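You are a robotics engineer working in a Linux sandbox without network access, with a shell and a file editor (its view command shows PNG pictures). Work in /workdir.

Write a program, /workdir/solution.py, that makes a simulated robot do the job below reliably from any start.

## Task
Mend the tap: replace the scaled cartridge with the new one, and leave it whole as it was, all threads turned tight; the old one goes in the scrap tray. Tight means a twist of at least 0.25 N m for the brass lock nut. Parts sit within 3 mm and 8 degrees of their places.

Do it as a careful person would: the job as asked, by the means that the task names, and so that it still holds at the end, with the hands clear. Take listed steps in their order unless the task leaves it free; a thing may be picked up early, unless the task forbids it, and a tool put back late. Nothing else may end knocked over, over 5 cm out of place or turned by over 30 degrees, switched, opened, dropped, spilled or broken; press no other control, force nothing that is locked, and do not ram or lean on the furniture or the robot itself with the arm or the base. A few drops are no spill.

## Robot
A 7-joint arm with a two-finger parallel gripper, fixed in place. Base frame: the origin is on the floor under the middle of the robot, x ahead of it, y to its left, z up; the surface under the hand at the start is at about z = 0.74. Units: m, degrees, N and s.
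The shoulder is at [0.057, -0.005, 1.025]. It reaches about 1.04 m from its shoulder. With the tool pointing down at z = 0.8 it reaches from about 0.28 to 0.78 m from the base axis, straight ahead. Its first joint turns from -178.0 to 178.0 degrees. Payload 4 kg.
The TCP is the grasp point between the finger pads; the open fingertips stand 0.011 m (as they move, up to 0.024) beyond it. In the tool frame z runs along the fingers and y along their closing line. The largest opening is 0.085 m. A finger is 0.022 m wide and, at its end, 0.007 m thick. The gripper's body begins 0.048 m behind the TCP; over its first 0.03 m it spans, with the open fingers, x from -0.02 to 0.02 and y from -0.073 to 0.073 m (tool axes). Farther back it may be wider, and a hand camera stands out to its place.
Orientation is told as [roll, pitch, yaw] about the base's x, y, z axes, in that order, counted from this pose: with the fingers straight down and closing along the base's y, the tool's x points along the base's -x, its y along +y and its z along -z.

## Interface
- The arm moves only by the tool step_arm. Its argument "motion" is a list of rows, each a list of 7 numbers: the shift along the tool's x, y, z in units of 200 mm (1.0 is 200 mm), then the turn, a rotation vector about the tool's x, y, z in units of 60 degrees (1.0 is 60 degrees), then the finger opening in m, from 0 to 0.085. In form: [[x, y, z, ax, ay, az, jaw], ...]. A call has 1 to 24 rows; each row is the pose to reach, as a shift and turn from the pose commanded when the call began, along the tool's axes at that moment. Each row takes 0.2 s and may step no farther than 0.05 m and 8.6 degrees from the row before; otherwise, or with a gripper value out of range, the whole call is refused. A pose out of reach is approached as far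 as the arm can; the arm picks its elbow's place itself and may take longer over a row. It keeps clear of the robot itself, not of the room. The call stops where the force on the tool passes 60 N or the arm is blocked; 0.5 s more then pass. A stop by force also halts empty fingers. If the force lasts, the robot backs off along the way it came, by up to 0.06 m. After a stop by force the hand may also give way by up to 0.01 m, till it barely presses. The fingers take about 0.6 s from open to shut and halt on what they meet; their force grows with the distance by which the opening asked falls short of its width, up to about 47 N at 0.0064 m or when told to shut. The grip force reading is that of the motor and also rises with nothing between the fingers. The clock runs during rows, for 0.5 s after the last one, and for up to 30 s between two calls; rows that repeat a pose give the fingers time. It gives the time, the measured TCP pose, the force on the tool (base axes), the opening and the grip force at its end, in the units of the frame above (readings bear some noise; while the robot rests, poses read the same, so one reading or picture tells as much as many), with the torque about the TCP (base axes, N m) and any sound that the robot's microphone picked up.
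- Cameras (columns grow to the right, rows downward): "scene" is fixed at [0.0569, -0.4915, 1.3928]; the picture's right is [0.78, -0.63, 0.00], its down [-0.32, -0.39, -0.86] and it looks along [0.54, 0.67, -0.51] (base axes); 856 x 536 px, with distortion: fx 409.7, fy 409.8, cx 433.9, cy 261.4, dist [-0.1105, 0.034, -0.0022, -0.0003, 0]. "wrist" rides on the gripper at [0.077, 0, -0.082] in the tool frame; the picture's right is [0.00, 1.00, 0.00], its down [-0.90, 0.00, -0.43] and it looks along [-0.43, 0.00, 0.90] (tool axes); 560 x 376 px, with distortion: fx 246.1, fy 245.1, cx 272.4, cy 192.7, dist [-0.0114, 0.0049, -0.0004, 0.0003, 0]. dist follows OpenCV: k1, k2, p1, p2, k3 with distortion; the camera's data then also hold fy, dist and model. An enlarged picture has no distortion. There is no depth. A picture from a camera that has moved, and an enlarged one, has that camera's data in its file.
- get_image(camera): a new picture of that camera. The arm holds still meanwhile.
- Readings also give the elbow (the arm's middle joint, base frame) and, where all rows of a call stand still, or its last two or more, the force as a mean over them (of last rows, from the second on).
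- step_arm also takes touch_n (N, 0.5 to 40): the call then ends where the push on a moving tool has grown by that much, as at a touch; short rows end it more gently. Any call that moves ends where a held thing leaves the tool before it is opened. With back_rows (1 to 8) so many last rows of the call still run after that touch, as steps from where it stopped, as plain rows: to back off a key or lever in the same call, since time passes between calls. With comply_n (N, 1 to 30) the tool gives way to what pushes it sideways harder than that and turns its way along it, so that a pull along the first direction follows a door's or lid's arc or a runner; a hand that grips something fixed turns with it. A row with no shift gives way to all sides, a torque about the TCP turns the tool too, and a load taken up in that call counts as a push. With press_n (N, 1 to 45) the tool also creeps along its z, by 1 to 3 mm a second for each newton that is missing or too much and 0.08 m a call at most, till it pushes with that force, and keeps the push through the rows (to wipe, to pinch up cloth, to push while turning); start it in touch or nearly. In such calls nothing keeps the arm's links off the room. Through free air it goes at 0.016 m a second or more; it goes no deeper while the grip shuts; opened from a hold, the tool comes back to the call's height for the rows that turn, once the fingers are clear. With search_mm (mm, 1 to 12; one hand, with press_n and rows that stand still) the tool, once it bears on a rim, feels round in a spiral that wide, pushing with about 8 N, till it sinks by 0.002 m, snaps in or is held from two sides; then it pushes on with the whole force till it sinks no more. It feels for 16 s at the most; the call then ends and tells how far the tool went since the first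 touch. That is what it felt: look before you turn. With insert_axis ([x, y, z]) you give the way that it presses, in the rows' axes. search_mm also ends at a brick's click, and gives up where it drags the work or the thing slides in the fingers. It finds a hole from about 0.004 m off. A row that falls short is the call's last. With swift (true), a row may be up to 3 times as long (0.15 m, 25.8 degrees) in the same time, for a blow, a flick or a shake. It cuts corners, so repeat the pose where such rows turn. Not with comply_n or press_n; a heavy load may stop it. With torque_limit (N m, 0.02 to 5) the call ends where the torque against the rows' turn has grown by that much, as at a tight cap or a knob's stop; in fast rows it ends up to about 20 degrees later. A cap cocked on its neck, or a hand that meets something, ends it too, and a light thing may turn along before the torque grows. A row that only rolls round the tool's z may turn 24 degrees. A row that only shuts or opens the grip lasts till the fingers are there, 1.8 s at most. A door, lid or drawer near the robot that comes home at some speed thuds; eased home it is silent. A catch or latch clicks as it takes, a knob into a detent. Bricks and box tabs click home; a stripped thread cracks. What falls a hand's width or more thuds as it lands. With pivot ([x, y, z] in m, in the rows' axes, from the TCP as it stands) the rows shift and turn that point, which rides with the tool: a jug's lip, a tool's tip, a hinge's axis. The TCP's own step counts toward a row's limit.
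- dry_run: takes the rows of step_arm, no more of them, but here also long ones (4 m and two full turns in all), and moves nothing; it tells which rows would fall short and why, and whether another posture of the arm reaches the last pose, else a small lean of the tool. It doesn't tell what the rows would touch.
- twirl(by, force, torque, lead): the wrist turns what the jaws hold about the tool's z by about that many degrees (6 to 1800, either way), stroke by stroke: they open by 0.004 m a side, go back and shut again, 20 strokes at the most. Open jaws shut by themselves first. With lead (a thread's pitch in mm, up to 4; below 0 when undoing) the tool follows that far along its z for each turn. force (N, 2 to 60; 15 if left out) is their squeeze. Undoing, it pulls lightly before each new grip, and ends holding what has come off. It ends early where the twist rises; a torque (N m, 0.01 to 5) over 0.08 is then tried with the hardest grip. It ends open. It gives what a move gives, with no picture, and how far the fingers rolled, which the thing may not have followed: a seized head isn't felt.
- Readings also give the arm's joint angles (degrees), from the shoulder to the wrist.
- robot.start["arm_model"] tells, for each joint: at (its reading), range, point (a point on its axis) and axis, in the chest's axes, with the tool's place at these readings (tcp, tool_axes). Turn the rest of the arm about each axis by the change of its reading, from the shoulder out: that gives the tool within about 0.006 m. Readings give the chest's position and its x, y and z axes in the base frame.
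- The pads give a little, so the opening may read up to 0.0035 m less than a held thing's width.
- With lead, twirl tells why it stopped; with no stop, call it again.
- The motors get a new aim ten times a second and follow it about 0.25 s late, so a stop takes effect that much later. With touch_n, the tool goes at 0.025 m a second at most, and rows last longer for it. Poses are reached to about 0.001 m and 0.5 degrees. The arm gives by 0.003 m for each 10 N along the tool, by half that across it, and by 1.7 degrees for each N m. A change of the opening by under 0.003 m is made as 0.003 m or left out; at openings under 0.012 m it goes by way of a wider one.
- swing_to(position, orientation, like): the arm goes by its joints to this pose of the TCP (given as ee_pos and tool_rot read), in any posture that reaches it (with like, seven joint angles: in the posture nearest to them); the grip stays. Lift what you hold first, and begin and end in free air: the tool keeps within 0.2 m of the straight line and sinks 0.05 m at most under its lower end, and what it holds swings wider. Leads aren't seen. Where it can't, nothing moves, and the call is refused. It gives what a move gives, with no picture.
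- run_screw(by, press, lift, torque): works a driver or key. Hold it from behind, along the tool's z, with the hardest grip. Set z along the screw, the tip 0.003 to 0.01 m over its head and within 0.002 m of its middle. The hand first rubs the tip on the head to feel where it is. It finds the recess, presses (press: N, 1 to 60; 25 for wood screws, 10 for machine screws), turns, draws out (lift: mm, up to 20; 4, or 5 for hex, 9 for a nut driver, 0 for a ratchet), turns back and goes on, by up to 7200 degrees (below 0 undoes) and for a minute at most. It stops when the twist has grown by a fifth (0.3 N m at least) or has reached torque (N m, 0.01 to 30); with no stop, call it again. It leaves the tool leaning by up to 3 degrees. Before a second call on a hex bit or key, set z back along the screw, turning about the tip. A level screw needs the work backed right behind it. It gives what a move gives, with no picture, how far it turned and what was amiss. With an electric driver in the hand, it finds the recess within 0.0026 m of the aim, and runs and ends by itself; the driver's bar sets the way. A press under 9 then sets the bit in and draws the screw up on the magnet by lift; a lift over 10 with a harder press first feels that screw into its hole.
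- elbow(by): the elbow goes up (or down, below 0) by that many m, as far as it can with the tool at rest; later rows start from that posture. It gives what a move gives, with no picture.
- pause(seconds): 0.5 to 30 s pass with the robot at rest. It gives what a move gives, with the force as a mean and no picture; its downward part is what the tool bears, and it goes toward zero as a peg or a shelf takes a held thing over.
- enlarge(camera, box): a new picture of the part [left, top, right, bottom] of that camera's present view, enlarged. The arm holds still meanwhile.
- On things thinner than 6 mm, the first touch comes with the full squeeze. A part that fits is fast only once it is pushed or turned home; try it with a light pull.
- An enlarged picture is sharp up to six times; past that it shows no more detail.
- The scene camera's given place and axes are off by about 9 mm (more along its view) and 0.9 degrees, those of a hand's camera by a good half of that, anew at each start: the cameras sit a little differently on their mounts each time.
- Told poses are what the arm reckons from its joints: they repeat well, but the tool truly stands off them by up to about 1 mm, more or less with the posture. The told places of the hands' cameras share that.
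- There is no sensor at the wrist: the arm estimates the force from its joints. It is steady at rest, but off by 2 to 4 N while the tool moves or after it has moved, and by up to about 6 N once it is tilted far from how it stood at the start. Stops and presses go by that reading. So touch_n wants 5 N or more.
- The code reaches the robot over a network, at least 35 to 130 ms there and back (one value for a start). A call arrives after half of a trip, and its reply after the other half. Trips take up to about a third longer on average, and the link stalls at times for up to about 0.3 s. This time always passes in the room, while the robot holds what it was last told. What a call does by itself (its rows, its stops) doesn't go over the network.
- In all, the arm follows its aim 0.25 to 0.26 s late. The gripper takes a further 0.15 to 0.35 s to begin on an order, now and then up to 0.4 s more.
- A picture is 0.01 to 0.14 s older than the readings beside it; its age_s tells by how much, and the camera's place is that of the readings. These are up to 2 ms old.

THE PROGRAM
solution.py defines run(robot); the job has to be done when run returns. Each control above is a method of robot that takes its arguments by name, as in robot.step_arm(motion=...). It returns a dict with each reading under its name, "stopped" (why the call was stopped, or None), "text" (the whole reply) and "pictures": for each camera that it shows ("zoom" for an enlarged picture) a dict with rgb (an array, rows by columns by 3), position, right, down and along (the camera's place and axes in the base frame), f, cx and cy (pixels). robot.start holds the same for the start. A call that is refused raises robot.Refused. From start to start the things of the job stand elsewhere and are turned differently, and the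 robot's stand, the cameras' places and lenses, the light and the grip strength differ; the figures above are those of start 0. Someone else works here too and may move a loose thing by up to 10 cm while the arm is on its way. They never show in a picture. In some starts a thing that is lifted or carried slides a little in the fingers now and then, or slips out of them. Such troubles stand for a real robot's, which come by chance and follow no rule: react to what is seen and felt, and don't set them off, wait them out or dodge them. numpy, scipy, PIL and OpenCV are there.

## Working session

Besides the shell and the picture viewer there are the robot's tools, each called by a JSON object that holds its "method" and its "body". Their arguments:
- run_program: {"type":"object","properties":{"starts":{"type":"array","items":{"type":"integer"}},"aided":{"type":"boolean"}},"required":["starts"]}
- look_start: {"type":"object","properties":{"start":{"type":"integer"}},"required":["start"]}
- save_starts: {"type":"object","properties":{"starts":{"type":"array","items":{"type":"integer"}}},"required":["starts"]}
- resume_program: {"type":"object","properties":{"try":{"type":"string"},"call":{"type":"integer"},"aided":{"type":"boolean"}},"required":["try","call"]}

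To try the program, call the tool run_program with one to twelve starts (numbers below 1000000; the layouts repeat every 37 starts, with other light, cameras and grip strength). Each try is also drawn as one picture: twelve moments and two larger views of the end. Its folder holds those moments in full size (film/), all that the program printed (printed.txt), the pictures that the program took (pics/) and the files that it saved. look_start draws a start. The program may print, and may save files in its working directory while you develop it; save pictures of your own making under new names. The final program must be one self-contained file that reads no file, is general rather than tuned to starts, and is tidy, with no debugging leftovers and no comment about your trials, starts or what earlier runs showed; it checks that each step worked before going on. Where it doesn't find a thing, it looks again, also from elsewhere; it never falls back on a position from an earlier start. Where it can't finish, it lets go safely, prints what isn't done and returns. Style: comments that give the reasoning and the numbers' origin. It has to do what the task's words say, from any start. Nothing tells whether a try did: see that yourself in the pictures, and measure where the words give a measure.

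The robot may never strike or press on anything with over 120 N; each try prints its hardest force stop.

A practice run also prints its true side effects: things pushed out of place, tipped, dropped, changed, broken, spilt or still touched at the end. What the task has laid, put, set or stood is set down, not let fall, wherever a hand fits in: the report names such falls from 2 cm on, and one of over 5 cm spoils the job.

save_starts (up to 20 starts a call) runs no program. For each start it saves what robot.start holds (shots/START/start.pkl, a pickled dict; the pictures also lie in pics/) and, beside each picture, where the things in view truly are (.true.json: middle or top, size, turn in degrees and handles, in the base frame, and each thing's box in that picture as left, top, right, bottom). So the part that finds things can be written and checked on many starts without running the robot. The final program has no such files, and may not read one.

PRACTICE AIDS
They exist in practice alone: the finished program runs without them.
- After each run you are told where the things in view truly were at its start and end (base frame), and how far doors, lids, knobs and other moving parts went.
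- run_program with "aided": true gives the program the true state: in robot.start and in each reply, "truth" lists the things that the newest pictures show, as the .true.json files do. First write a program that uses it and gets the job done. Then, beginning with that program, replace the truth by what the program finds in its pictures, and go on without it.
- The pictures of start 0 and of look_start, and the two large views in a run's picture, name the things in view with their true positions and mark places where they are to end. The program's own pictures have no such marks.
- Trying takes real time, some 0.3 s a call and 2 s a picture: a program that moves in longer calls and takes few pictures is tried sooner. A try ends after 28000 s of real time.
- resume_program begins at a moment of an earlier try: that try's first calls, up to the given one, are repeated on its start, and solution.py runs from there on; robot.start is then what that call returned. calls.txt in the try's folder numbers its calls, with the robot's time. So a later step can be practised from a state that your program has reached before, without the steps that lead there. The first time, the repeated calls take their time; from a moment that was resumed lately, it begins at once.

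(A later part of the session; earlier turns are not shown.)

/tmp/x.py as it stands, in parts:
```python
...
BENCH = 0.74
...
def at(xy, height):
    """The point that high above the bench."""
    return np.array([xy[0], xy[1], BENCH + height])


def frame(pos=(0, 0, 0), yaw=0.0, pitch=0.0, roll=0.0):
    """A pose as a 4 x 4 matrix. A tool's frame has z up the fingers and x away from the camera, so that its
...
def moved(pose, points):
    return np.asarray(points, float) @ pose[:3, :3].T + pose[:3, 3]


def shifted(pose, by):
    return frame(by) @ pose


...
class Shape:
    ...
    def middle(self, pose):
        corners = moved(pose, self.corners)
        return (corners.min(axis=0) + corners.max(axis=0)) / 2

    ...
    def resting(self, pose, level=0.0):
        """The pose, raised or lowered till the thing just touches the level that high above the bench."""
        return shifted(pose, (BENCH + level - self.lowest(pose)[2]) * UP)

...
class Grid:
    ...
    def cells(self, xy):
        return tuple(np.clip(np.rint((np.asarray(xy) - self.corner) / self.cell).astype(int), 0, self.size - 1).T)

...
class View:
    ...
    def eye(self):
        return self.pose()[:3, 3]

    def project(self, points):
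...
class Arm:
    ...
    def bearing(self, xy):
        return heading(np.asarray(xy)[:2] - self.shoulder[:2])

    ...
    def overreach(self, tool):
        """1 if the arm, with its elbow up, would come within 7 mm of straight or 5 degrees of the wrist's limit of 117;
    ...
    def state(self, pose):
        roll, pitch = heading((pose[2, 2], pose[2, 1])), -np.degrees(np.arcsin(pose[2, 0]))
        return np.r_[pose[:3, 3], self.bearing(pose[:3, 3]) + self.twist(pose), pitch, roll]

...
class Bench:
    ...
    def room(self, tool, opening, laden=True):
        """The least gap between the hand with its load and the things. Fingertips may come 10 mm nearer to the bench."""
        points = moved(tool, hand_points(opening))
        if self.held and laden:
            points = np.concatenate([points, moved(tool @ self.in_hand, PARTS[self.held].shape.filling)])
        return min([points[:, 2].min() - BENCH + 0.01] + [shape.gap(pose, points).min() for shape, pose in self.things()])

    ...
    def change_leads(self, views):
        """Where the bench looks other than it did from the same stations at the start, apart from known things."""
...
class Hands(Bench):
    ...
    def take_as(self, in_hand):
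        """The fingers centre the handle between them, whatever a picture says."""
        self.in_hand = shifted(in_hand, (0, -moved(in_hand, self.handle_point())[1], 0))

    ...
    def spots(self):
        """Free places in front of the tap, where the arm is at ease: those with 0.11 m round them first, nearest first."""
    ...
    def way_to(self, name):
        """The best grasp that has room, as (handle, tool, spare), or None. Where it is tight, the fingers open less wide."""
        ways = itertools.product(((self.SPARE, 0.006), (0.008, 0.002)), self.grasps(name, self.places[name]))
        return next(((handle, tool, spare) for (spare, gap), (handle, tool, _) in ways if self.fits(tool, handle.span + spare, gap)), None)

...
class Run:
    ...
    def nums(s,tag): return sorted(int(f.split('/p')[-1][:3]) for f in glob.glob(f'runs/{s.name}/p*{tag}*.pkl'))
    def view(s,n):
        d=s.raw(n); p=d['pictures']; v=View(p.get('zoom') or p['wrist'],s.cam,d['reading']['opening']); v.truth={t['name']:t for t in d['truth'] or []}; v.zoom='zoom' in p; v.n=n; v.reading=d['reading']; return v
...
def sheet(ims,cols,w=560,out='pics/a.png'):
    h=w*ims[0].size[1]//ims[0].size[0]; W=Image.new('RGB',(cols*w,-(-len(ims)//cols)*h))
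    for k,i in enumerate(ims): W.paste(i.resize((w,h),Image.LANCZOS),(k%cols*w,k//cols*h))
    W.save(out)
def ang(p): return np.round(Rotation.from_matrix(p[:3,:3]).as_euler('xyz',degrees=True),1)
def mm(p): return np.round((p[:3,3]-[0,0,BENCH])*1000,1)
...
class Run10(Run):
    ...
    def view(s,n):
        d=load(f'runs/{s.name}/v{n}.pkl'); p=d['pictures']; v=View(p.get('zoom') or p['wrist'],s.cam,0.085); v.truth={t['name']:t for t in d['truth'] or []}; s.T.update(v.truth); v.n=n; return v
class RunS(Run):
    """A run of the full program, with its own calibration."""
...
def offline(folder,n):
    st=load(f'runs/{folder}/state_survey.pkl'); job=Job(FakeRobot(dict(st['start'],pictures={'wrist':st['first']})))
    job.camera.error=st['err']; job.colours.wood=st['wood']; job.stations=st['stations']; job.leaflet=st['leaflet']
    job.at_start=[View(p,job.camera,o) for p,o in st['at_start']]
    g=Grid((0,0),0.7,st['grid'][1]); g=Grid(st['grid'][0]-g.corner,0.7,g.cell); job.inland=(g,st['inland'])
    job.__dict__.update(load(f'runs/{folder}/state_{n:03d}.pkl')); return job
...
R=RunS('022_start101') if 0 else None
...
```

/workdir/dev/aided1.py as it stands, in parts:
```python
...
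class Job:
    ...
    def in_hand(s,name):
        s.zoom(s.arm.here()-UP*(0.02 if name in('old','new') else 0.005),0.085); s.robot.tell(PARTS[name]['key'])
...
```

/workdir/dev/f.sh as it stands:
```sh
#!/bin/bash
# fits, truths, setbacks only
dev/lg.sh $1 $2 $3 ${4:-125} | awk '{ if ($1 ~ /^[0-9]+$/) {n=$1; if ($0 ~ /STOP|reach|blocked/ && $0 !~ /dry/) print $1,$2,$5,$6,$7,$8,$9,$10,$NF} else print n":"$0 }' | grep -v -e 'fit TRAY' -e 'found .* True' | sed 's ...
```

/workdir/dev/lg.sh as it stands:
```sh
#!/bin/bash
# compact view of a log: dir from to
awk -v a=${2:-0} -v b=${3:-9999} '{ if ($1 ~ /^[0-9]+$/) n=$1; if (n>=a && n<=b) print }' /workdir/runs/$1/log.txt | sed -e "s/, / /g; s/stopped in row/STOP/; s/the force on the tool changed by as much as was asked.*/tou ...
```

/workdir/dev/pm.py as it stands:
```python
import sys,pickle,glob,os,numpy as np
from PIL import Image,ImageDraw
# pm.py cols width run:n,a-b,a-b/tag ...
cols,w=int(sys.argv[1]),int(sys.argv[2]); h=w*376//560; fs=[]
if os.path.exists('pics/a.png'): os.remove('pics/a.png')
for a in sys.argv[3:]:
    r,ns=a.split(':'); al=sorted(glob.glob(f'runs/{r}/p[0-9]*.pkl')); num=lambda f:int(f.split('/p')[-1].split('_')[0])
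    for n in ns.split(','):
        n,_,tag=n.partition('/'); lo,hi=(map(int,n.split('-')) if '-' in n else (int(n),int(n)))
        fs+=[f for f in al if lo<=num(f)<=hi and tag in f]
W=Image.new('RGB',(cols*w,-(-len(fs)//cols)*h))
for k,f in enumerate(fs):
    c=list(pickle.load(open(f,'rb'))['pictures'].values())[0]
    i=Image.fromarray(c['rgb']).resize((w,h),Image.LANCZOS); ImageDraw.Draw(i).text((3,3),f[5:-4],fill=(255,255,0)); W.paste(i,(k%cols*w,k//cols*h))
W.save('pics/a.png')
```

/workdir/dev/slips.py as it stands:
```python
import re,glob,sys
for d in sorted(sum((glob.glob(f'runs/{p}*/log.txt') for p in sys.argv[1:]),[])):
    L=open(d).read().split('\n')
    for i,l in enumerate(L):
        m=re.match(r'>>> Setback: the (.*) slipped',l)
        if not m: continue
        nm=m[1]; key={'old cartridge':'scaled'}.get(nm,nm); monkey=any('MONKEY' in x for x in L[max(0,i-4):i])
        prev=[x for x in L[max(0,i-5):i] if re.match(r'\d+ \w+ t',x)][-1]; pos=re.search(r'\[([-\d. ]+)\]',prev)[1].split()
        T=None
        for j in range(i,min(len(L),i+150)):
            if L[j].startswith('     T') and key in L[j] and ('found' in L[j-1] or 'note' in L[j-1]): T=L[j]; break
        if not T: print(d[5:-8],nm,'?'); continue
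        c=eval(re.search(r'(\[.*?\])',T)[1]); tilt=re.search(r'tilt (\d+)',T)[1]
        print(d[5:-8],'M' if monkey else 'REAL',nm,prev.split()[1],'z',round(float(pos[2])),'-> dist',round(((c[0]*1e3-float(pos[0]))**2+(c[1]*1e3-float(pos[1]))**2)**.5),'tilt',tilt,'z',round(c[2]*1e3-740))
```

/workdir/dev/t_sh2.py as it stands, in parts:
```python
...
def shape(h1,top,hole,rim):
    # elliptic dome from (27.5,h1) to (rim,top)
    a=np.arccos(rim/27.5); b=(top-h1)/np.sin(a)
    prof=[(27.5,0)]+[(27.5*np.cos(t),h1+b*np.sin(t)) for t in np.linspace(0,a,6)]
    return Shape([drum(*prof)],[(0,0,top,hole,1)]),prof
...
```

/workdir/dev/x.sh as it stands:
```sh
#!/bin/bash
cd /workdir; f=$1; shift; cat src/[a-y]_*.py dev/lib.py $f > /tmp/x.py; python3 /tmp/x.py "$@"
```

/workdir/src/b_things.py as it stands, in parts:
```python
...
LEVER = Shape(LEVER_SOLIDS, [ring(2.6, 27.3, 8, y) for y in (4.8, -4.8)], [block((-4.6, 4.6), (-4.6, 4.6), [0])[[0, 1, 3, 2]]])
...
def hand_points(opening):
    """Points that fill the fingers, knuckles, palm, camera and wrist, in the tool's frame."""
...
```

```bash
cd /workdir; python3 dev/slips.py 01 02 | grep -v ' M ' ; ls runs | cut -d_ -f1 | uniq -c | tr '\n' ' '; grep -h Setback runs/022_*/printed.txt
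```

```text
016_start0 REAL lever rise z 54 -> dist 35 tilt 0 z 46
016_start0 lever ?
017_start55 lever ?
017_start55 new cartridge ?
017_start57 REAL lever strain z 204 -> dist 36 tilt 65 z 152
017_start57 lever ?
018_start24 lever ?
019_start0 REAL nut lift_clear z 188 -> dist 1 tilt 1 z 177
019_start0 REAL nut rise z 139 -> dist 37 tilt 180 z 40
026_start111 REAL lever run_ z 188 -> dist 187 tilt 0 z 16
026_start113 lever ?
026_start115 REAL nut run_ z 186 -> dist 2 tilt 0 z 116
026_start115 REAL shroud run_ z 190 -> dist 122 tilt 160 z 22
026_start115 REAL lever run_ z 192 -> dist 26 tilt 177 z 13
026_start116 REAL shroud run_ z 187 -> dist 111 tilt 90 z -15
026_start117 REAL lever run_ z 172 -> dist 29 tilt 0 z 16
026_start118 REAL nut run_ z 188 -> dist 1 tilt 0 z 121
026_start121 REAL lever run_ z 54 -> dist 34 tilt 0 z 16
      1 002       1 004       1 005       1 006       1 007       1 008       1 009       6 010       4 011       1 012      12 013       4 014       3 015       3 016       8 017       1 018       6 019       6 020       1 021       8 022       1 024       1 025      12 026       1 027       1 028 Setback: the shroud slipped out of the fingers.
Setback: the fingers didn't find the shroud.
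Setback: the nut slipped out of the fingers.
Setback: the nut can't be brought square into the fingers.
Setback: the nut is no longer where it was.
Setback: the fingers didn't find the shroud.
Setback: the camera can't get over the place.
Setback: the camera can't get over the place.
Setback: out of reach.
Setback: out of reach.
Setback: the camera can't get over the place.
Setback: the camera can't get over the place.
Setback: the fingers didn't find the shroud.
Setback: the fingers didn't find the nut.
Setback: the fingers didn't find the nut.
Setback: the fingers didn't find the nut.
Setback: the fingers didn't find the nut.
Setback: the fingers didn't find the nut.
Setback: the fingers didn't find the nut.
Setback: the fingers didn't find the nut.
Setback: the fingers didn't find the nut.
Setback: the lever slipped out of the fingers.
Setback: the lever slipped out of the fingers.
Setback: the new cartridge isn't home.
Setback: the shroud is no longer where it was.
```

```bash
cd /workdir; ls runs/026_start119/p0[3-4]* | xargs -n1 basename | tr '\n' ' '; cat > /tmp/t.py <<'EOF'
job=offline('026_start119',23); R=RunS('026_start119'); R.cam=job.camera
ns=[n for n in R.nums('find') if 38<=n<=45]; views=[R.view(n) for n in ns]; print(ns)
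job.places.pop('shroud'); leads=job.change_leads(views); print(np.round(leads,3), [round(job.inland[1][job.inland[0].cells(l)],3) for l in leads])
ims=[]
for v in views:
    im=Image.fromarray(v.rgb); d=ImageDraw.Draw(im)
    g,m=job.inland; edge=g.xy[(m>0)&(m<0.005)]
    for u,w in v.project(np.c_[edge,np.full(len(edge),BENCH)]): d.point((u,w),fill=(0,255,0))
    for l in leads: u,w=v.project(at(l,0.015)); d.ellipse((u-6,w-6,u+6,w+6),outline=(255,0,0))
    ims.append(im)
sheet(ims+[Image.fromarray(v.rgb) for v in job.at_start],4,480)
EOF
dev/x.sh /tmp/t.py; dev/lg.sh 026_start120 183 200 170
```

```text
p035_find_examine.pkl p037_find_examine.pkl p039_find__find.pkl p041_find__find.pkl p043_find__find.pkl p045_find__find.pkl p047_find_examine.pkl p049_find_examine.pkl [39, 41, 43, 45]
[[ 0.45   0.325]
 [ 0.473 -0.045]
 [ 0.203  0.011]
 [ 0.239  0.093]] [np.float32(0.208), np.float32(0.26), np.float32(0.078), np.float32(0.07)]
183 run_ t315.3 n19 [649.0 1.3 197.8] [0 0.2 -74.3] F [-0.06 -0.08 -1.85] Tz -0.17 op 23.6 47 q7 118  
   note regard [0.4752] [-0.6 0.7 -0.2] [0.4 0.1 0]
  T new cartridge [0.648 0 0.911] -90.0 tilt 0 [0.876 0.947]
185 run_ t316.6 n3 [649.0 1.4 188.2] [0 0.2 -74.3] F [-0.23 -0.38 -1.29] Tz -0.18 op 23.6 46 q7 119  
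186 run_ t319.1 n10 [649.3 1.0 147.0] [-0.1 0.3 -74.3] F [-2.4 0.6 4.4] Tz 0 op 23.6 47 q7 119 {'touch_n': 7} 
187 run_ t321.1 n2 [649.2 1.0 147.0] [-0.1 0.3 -74.3] F [-1.37 0.19 -0.43] Tz 0.01 op 54.4 0 q7 119  
188 run_ t322.7 n5 [649.0 1.7 193.4] [0 0.3 -74.3] F [0.7 0.7 -1.7] Tz -0.1 op 54.4 0 q7 118  
189 run_ t324.4 n2 [649.1 2.1 193.5] [0.1 -0.1 -74.3] F [0.31 0.49 -1.3] Tz -0.16 op 0 36 q7 118  
190 run_ t326.0 n5 [649.6 2.1 179.0] [0.2 -0.1 -74.3] F [0.4 0.4 4.1] Tz -0.09 op 0 37 q7 118 {'touch_n': 6} 
191 run_ t326.9 n2 [649.6 2.1 179.0] [0.1 -0.1 -74.3] F [0.7 0.2 2.9] Tz -0.07 op 0 37 q7 118  
   note press_home ['new cartridge' 'press' False -0.0005]
192 run_ t328.0 n2 [649.3 1.5 200.0] [0 -0.1 -74.4] F [0.4 0.6 -1.0] Tz -0.07 op 0 36 q7 117  
193 run_ t329.0 n2 [648.9 1.6 230.0] [0.1 -0.1 -74.4] F [0.5 0.8 -1.1] Tz -0.1 op 0 35 q7 117  
>>> Setback: the new cartridge isn't home.
194 run_ t330.1 n3 [648.6 1.7 280.3] [0.1 -0.1 -74.4] F [0 -0.4 -1.2] Tz -0.08 op 0 35 q7 116  
195 run_ t333.0 n11 [537.9 -91.6 138.8] [0 -0.2 164.0] F [0.01 -1.28 -1.42] Tz 0.01 op 84.8 0 q7 28  
   fit LEVER 0.66 [535.7 -91.5 27.1] [180.0 -2.0 -13.9] 409
   found lever True
  T mixer lever [0.573 -0.101 0.753] -105.0 tilt 177 [0.734 0.771]
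197 run_ t336.5 n5 [498.1 -194.7 138.2] [-0.1 -0.3 156.3] F [-0.48 0.46 -0.13] Tz -0.11 op 84.8 0 q7 34  
   fit SHROUD 0.62 [566.4 -226.3 0] [0 0 0.1] 298
   found shroud True
  T dome shroud [0.567 -0.226 0.756] -3.0 tilt 0 [0.74 0.772]
199 run_ t339.9 n6 [338.8 -123.9 138.7] [-0.1 -0.3 156.3] F [-0.02 -0.02 -1.26] Tz -0.05 op 84.8 0 q7 37  
   fit NUT 0.87 [406.0 -155.2 0] [0 0 -4.2] 262
   found nut True
  T brass lock nut [0.407 -0.155 0.748] -60.0 tilt 0 [0.74 0.757]
```

View /workdir/pics/a.png

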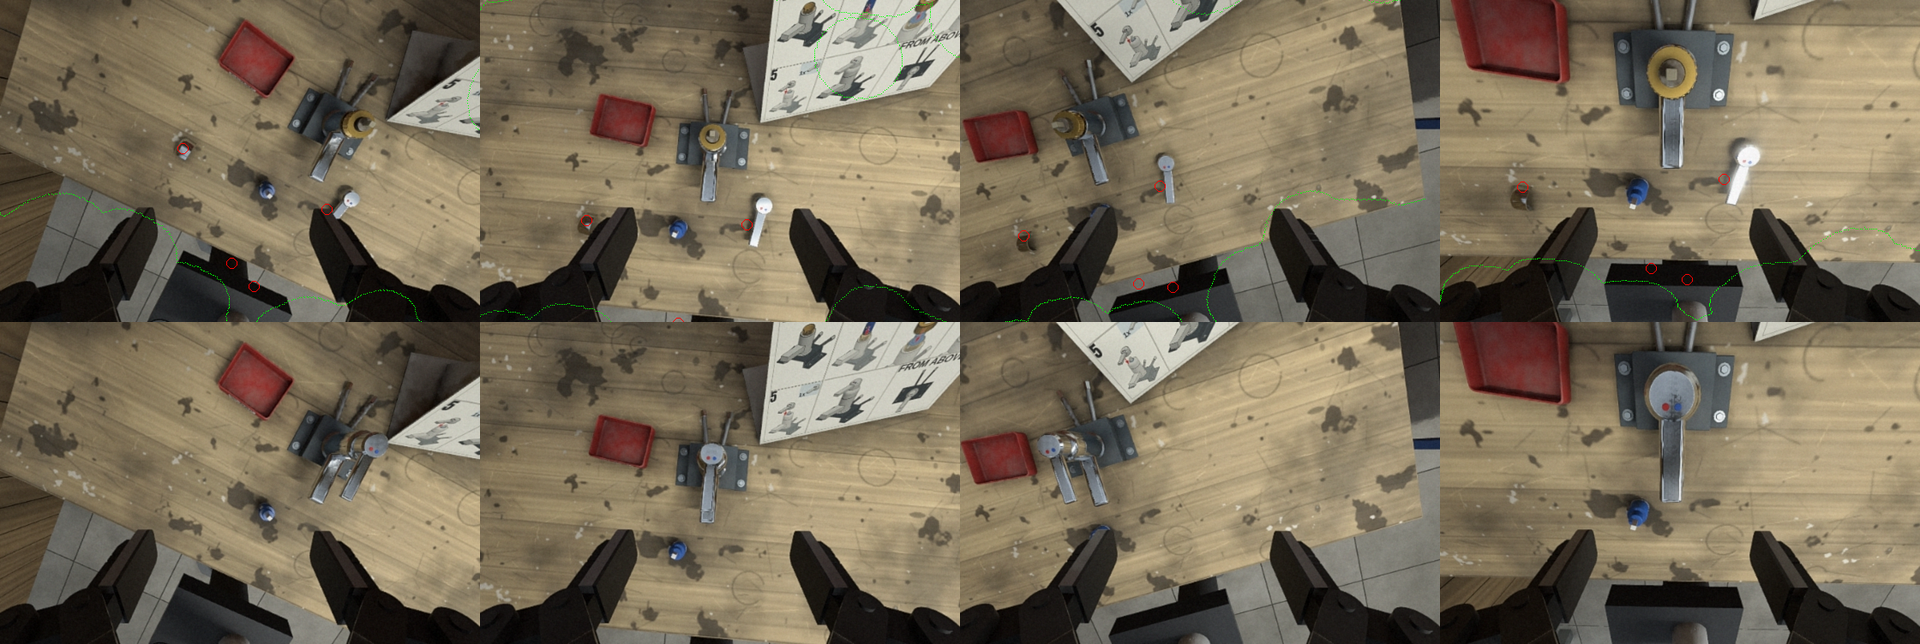

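```bash
cd /workdir; dev/lg.sh 025_start101 0 99 120 | grep -v -e 'fit SH' | sed -n '/along/,$p' | head -24;  dev/f.sh 026_start113 0 400 | grep -v -e CARTRIDGE -e cartridge | sed -n '/MONKEY drops nut/,$p' | head -50; python3 dev/pm.py 4 400 026_start113:100-175/examine,100-175/pick
```

```text
125:>>> MONKEY drops nut on at [593.0 34.0 191.0]
127:>>> Setback: the nut slipped out of the fingers.
129: fit LEVER 0.61 [568.3 -57.3 20.9] [90.0 6.7 -71.3] 435
129: T mixer lever [0.564 -0.097 0.757] -72.0 tilt 90 [0.73 0.784]
131: fit SHROUD 0.64 [410.0 149.7 0] [0 0 -0.1] 312
131: T dome shroud [0.41 0.151 0.756] -72.0 tilt 0 [0.74 0.772]
142: fit NUT 0.13 [446.7 -109.5 23.2] [-8.9 90.0 0] 266
144: fit NUT 0.7 [587.0 -72.5 23.2] [60.5 90.0 0] 142
146: fit NUT 0.41 [582.3 -101.2 23.2] [164.2 90.0 0] 122
146: found nut False
146: T brass lock nut [0.592 -0.078 0.764] -150.0 tilt 90 [0.732 0.796]
151:>>> Setback: the fingers didn't find the nut.
153: fit LEVER 0.6 [568.2 -57.6 20.9] [90.0 6.7 -71.3] 439
153: T mixer lever [0.564 -0.097 0.757] -72.0 tilt 90 [0.73 0.784]
155: fit SHROUD 0.64 [410.2 149.5 0] [0 0 0.4] 313
155: T dome shroud [0.41 0.151 0.756] -72.0 tilt 0 [0.74 0.772]
165: fit NUT 0.1 [447.8 -102.0 23.2] [-13.9 90.0 0] 262
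167: fit NUT 0.66 [585.7 -72.9 23.2] [60.5 90.0 0] 142
169: fit NUT 0.63 [564.3 -106.7 23.2] [-10.9 90.0 0] 258
169: T brass lock nut [0.592 -0.078 0.764] -150.0 tilt 90 [0.732 0.796]
171: fit LEVER 0.61 [568.4 -57.4 20.9] [90.0 6.7 -71.1] 440
171: T mixer lever [0.564 -0.097 0.757] -72.0 tilt 90 [0.73 0.784]
173: note pick [0.6002] [0.1 0 0.1] [0 -0.1 0]
177: note regard [0.6747] [-2.2 -3.4 0.4] [0 0 -3.6]
177: T mixer lever [0.564 -0.096 0.787] -75.0 tilt 90 [0.76 0.814]
177:>>> Setback: there is no room to set the lever down.
179: note regard [0.706] [-2.4 -2.1 0.8] [0 0 -6.4]
179: T mixer lever [0.565 -0.096 0.817] -75.0 tilt 90 [0.79 0.844]
179:>>> Setback: there is no room to set the lever down.
181: note regard [0.6604] [-2.2 -2.7 0.7] [0 0 -5.3]
181: T mixer lever [0.565 -0.096 0.847] -74.0 tilt 90 [0.82 0.874]
181:>>> Setback: there is no room to set the lever down.
183: note regard [0.6529] [-1.9 -2.2 0.7] [0 0 -8.1]
183: T mixer lever [0.564 -0.096 0.878] -73.0 tilt 90 [0.851 0.904]
183:>>> Setback: there is no room to set the lever down.
185:>>> MONKEY drops lever on at [503.0 -86.0 141.0]
187:>>> Setback: the lever slipped out of the fingers.
189: fit SHROUD 0.65 [409.9 149.7 0] [0 0 -1.0] 310
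189: T dome shroud [0.41 0.151 0.756] -72.0 tilt 0 [0.74 0.772]
191: fit NUT 0.67 [574.9 -116.9 23.2] [169.2 90.0 0] 140
193: fit NUT 0.24 [567.7 -95.2 23.2] [169.9 90.0 0] 292
203: fit NUT 0.44 [555.2 -52.1 17.3] [180.0 0 176.5] 405
205: fit NUT 0.09 [447.9 -101.4 23.2] [-12.7 90.0 0] 261
207: fit NUT 0.66 [630.4 -43.5 23.2] [57.0 90.0 0] 144
209: fit NUT 0.59 [642.4 -58.0 23.2] [-123.1 90.0 0] 250
209: T brass lock nut [0.636 -0.049 0.764] -146.0 tilt 89 [0.73 0.798]
211: fit NUT 0.69 [640.7 -57.5 23.2] [-122.9 90.0 0] 145
213: fit NUT 0.56 [640.7 -55.4 23.2] [-122.2 90.0 0] 286
213: T brass lock nut [0.636 -0.049 0.764] -146.0 tilt 89 [0.73 0.798]
215: fit NUT 0.55 [640.3 -55.7 23.2] [-122.1 90.0 0] 282
```

```bash
cd /workdir; for d in runs/024* runs/025*; do echo $d; grep -n '####' $d/log.txt; done; d=$(grep -l '####  along' runs/02[45]*/log.txt | head -1); dev/lg.sh $(basename $(dirname $d)) 0 99 120 | grep -v -e 'fit SH' | grep -B3 -A22 -m1 'along'; ls runs/026_start113/state*; cat > /tmp/t.py <<'EOF'
job=offline('026_start113',int(sys.argv[1])); R=RunS('026_start113'); v=R.view(174)
job.places['lever']=frame((0.5684,-0.0574,BENCH+0.0209),-71.1,6.7,90); job.places['nut']=frame((0.5857,-0.0729,BENCH+.0232),60.5,90)
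h,tool,sp=job.way_to('lever'); print(h,ang(tool),mm(tool)); job.held,job.handle='lever',h; job.take_as(np.linalg.inv(tool)@job.places.pop('lever'))
job.arm.pos,job.arm.angles=tool[:3,3],job.arm.state(tool)[3:]
for ch in (np.eye(4),frame((-.0022,-.0034,.0004),-3.6),frame((-.0019,-.0022,.0007),-8)):
  keep=job.in_hand; job.take_as(keep@ch)
  roll=45*np.sign(job.in_hand[1,2]); xy=job.spots()[0]; shape=LEVER
  for twist in range(60,301,60):
    pose = frame((0, 0, 0), job.arm.bearing(xy) + twist, 0, roll) @ job.in_hand
    t = shape.resting(shifted(pose, at(xy - shape.middle(pose)[:2], 0))) @ np.linalg.inv(job.in_hand)
    print(twist,round(moved(t,hand_points(h.width))[:,2].min()-BENCH,4),round(moved(t,hand_points(h.span+.004))[:,2].min()-BENCH,4),job.arm.overreach(t),round(job.room(t,h.width),4),ang(pose))
  job.in_hand=keep
EOF
dev/x.sh /tmp/t.py $(ls runs/026_start113/state_[0-9]* | sed 's/.*_//;s/.pkl//' | awk '$1<170' | tail -1 | sed 's/^0*//')
```

```text
runs/024_start101
8:####  along None
runs/025_start101
8:####  across None
3 test t83.7 n7 [558.7 -195.9 63.0] [-0.3 -0.1 -130.5] F [0.04 0.4 -0.15] Tz 0.03 op 61.1 0 q7 38  
  T dome shroud [0.564 -0.202 0.749] 140.0 tilt 79 [0.719 0.779]
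5 test t86.5 n7 [560.3 -198.8 23.2] [-0.3 -0.1 -130.6] F [-0.2 0.5 0.2] Tz 0.11 op 61.1 0 q7 36 {'touch_n': 9} 
####  along None
6 test t88.3 n3 [561.2 -199.1 25.0] [-0.1 -0.1 -130.6] F [0.06 -0.41 2.74] Tz 0.08 op 30.7 19 q7 36  
  T dome shroud [0.556 -0.195 0.768] -41.0 tilt 96 [0.739 0.797]
8 test t89.8 n4 [560.1 -198.5 28.1] [-0.3 -0.1 -130.6] F [-0.02 -0.21 -0.5] Tz 0.07 op 30.7 20 q7 37  
9 test t91.2 n4 [560.3 -198.6 32.8] [-0.3 -0.1 -130.6] F [-0.94 -0.89 -1.75] Tz 0.05 op 30.7 19 q7 37  
10 test t92.6 n4 [560.4 -198.4 37.6] [-0.3 -0.1 -130.6] F [-0.72 0.18 -0.04] Tz 0.04 op 30.7 19 q7 37  
  T dome shroud [0.555 -0.194 0.78] -40.0 tilt 97 [0.751 0.81]
12 test t94.1 n4 [560.7 -198.4 43.3] [-0.3 -0.1 -130.6] F [0.13 0.46 -1.05] Tz 0.06 op 30.7 20 q7 37  
13 test t95.5 n4 [560.6 -198.2 47.7] [-0.3 -0.1 -130.6] F [-0.02 0.74 -0.31] Tz 0.02 op 30.7 19 q7 38  
14 test t96.9 n4 [560.8 -198.3 53.6] [-0.3 -0.1 -130.6] F [-0.26 -0.24 -1.53] Tz -0.02 op 30.7 20 q7 38  
  T dome shroud [0.555 -0.194 0.796] -40.0 tilt 98 [0.767 0.825]
16 test t98.4 n4 [560.3 -198.2 57.8] [-0.3 -0.1 -130.6] F [-0.24 -1.33 -0.78] Tz 0.06 op 30.7 19 q7 37  
17 test t99.8 n4 [560.7 -198.6 63.0] [-0.3 -0.1 -130.6] F [-0.8 0.71 -1.38] Tz 0.08 op 30.7 20 q7 38  
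18 test t101.2 n4 [560.4 -198.2 68.5] [-0.3 -0.1 -130.6] F [-0.36 -0.33 -0.78] Tz 0.11 op 30.7 19 q7 38  
  T dome shroud [0.555 -0.194 0.811] -40.0 tilt 98 [0.782 0.84]
20 test t102.7 n4 [560.8 -198.5 72.9] [-0.3 -0.1 -130.6] F [-0.46 -0.48 -0.88] Tz 0.06 op 30.7 19 q7 38  
21 test t105.8 n11 [560.7 -198.4 25.2] [-0.3 -0.1 -130.5] F [0.5 0.8 0.4] Tz 0.02 op 30.7 19 q7 36 {'touch_n': 6} ['STOP
  T dome shroud [0.555 -0.194 0.768] -40.0 tilt 98 [0.739 0.797]
23 test t107.5 n3 [560.7 -198.4 25.2] [-0.3 -0.1 -130.5] F [0.56 0.77 -0.05] Tz 0.02 op 56.2 0 q7 36  
24 rise t108.7 n3 [560.1 -198.6 75.5] [-0.2 -0.1 -130.6] F [-1.0 -0.4 -0.7] Tz 0 op 56.2 0 q7 39  
25 hover t110.7 n7 [486.2 -167.5 138.8] [-0.3 0.3 158.3] F [0.04 -0.67 -0.82] Tz 0.06 op 85.1 0 q7 -2  
  T dome shroud [0.552 -0.192 0.767] -41.0 tilt 90 [0.74 0.795]
>>> free now
runs/026_start113/state_013.pkl
runs/026_start113/state_047.pkl
runs/026_start113/state_057.pkl
runs/026_start113/state_080.pkl
runs/026_start113/state_095.pkl
runs/026_start113/state_116.pkl
runs/026_start113/state_361.pkl
runs/026_start113/state_survey.pklTraceback (most recent call last):
  File "/tmp/x.py", line 1625, in <module>
    h,tool,sp=job.way_to('lever'); print(h,ang(tool),mm(tool)); job.held,job.handle='lever',h; job.take_as(np.linalg.inv(tool)@job.places.pop('lever'))
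    ^^^^^^^^^
TypeError: cannot unpack non-iterable NoneType object
```

```bash
cd /workdir; sed -i "s/job.places\['nut'\]=.*/job.places.pop('nut',None)/" /tmp/t.py; dev/x.sh /tmp/t.py 116; dev/lg.sh 026_start113 171 178 140
```

```text
Handle(width=0.026, span=0.03, x=0, low=0.002, high=0.024) [  0.    0.  108.9] [556.1 -61.6  32.7]
60 0.0021 -0.0001 1 -0.0119 [  44.8    4.7 -140.5]
120 0.0021 -0.0001 1 0.01 [ 44.8   4.7 -80.5]
180 0.0021 -0.0001 0 0.0012 [ 44.8   4.7 -20.5]
240 0.0021 -0.0001 0 0.01 [44.8  4.7 39.5]
300 0.0021 -0.0001 0 0.01 [44.8  4.7 99.5]
60 0.0043 0.0021 1 -0.0124 [  44.5    7.3 -143.1]
120 0.0043 0.0021 1 0.01 [ 44.5   7.3 -83.1]
180 0.0043 0.0021 0 0.0011 [ 44.5   7.3 -23.1]
240 0.0043 0.0021 0 0.01 [44.5  7.3 36.9]
300 0.0043 0.0021 0 0.01 [44.5  7.3 96.9]
60 0.0035 0.0013 1 -0.0137 [  44.    10.3 -146.2]
120 0.0035 0.0013 1 0.01 [ 44.   10.3 -86.2]
180 0.0035 0.0013 0 0.0007 [ 44.   10.3 -26.2]
240 0.0035 0.0013 0 0.01 [44.  10.3 33.8]
300 0.0035 0.0013 0 0.01 [44.  10.3 93.8]
171 run_ t336.3 n4 [582.8 -132.5 140.8] [0 -0.2 -71.1] F [-0.24 2.13 1.77] Tz 0.03 op 85.3 0 q7 101  
   fit LEVER 0.61 [568.4 -57.4 20.9] [90.0 6.7 -71.1] 440
   found lever True
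  T mixer lever [0.564 -0.097 0.757] -72.0 tilt 90 [0.73 0.784]
173 run_ t341.7 n14 [556.4 -61.7 73.9] [0 -0.2 109.0] F [-1.23 0.6 1.61] Tz -0.02 op 48.1 0 q7 -32  
   note pick [0.6002] [0.1 0 0.1] [0 -0.1 0]
175 run_ t344.6 n7 [556.2 -62.1 33.0] [0 -0.2 109.0] F [1.3 1.1 1.7] Tz 0.08 op 48.1 0 q7 -30 {'touch_n': 7} 
176 run_ t346.6 n2 [556.3 -62.1 33.1] [-0.1 -0.2 109.0] F [1.52 1.12 1.83] Tz 0.07 op 25.6 36 q7 -30  
177 run_ t347.6 n2 [555.6 -61.6 63.6] [0 -0.2 109.1] F [-0.5 1.0 -1.1] Tz -0.01 op 25.6 36 q7 -32  
   note regard [0.6747] [-2.2 -3.4 0.4] [0 0 -3.6]
  T mixer lever [0.564 -0.096 0.787] -75.0 tilt 90 [0.76 0.814]
>>> Setback: there is no room to set the lever down.
```

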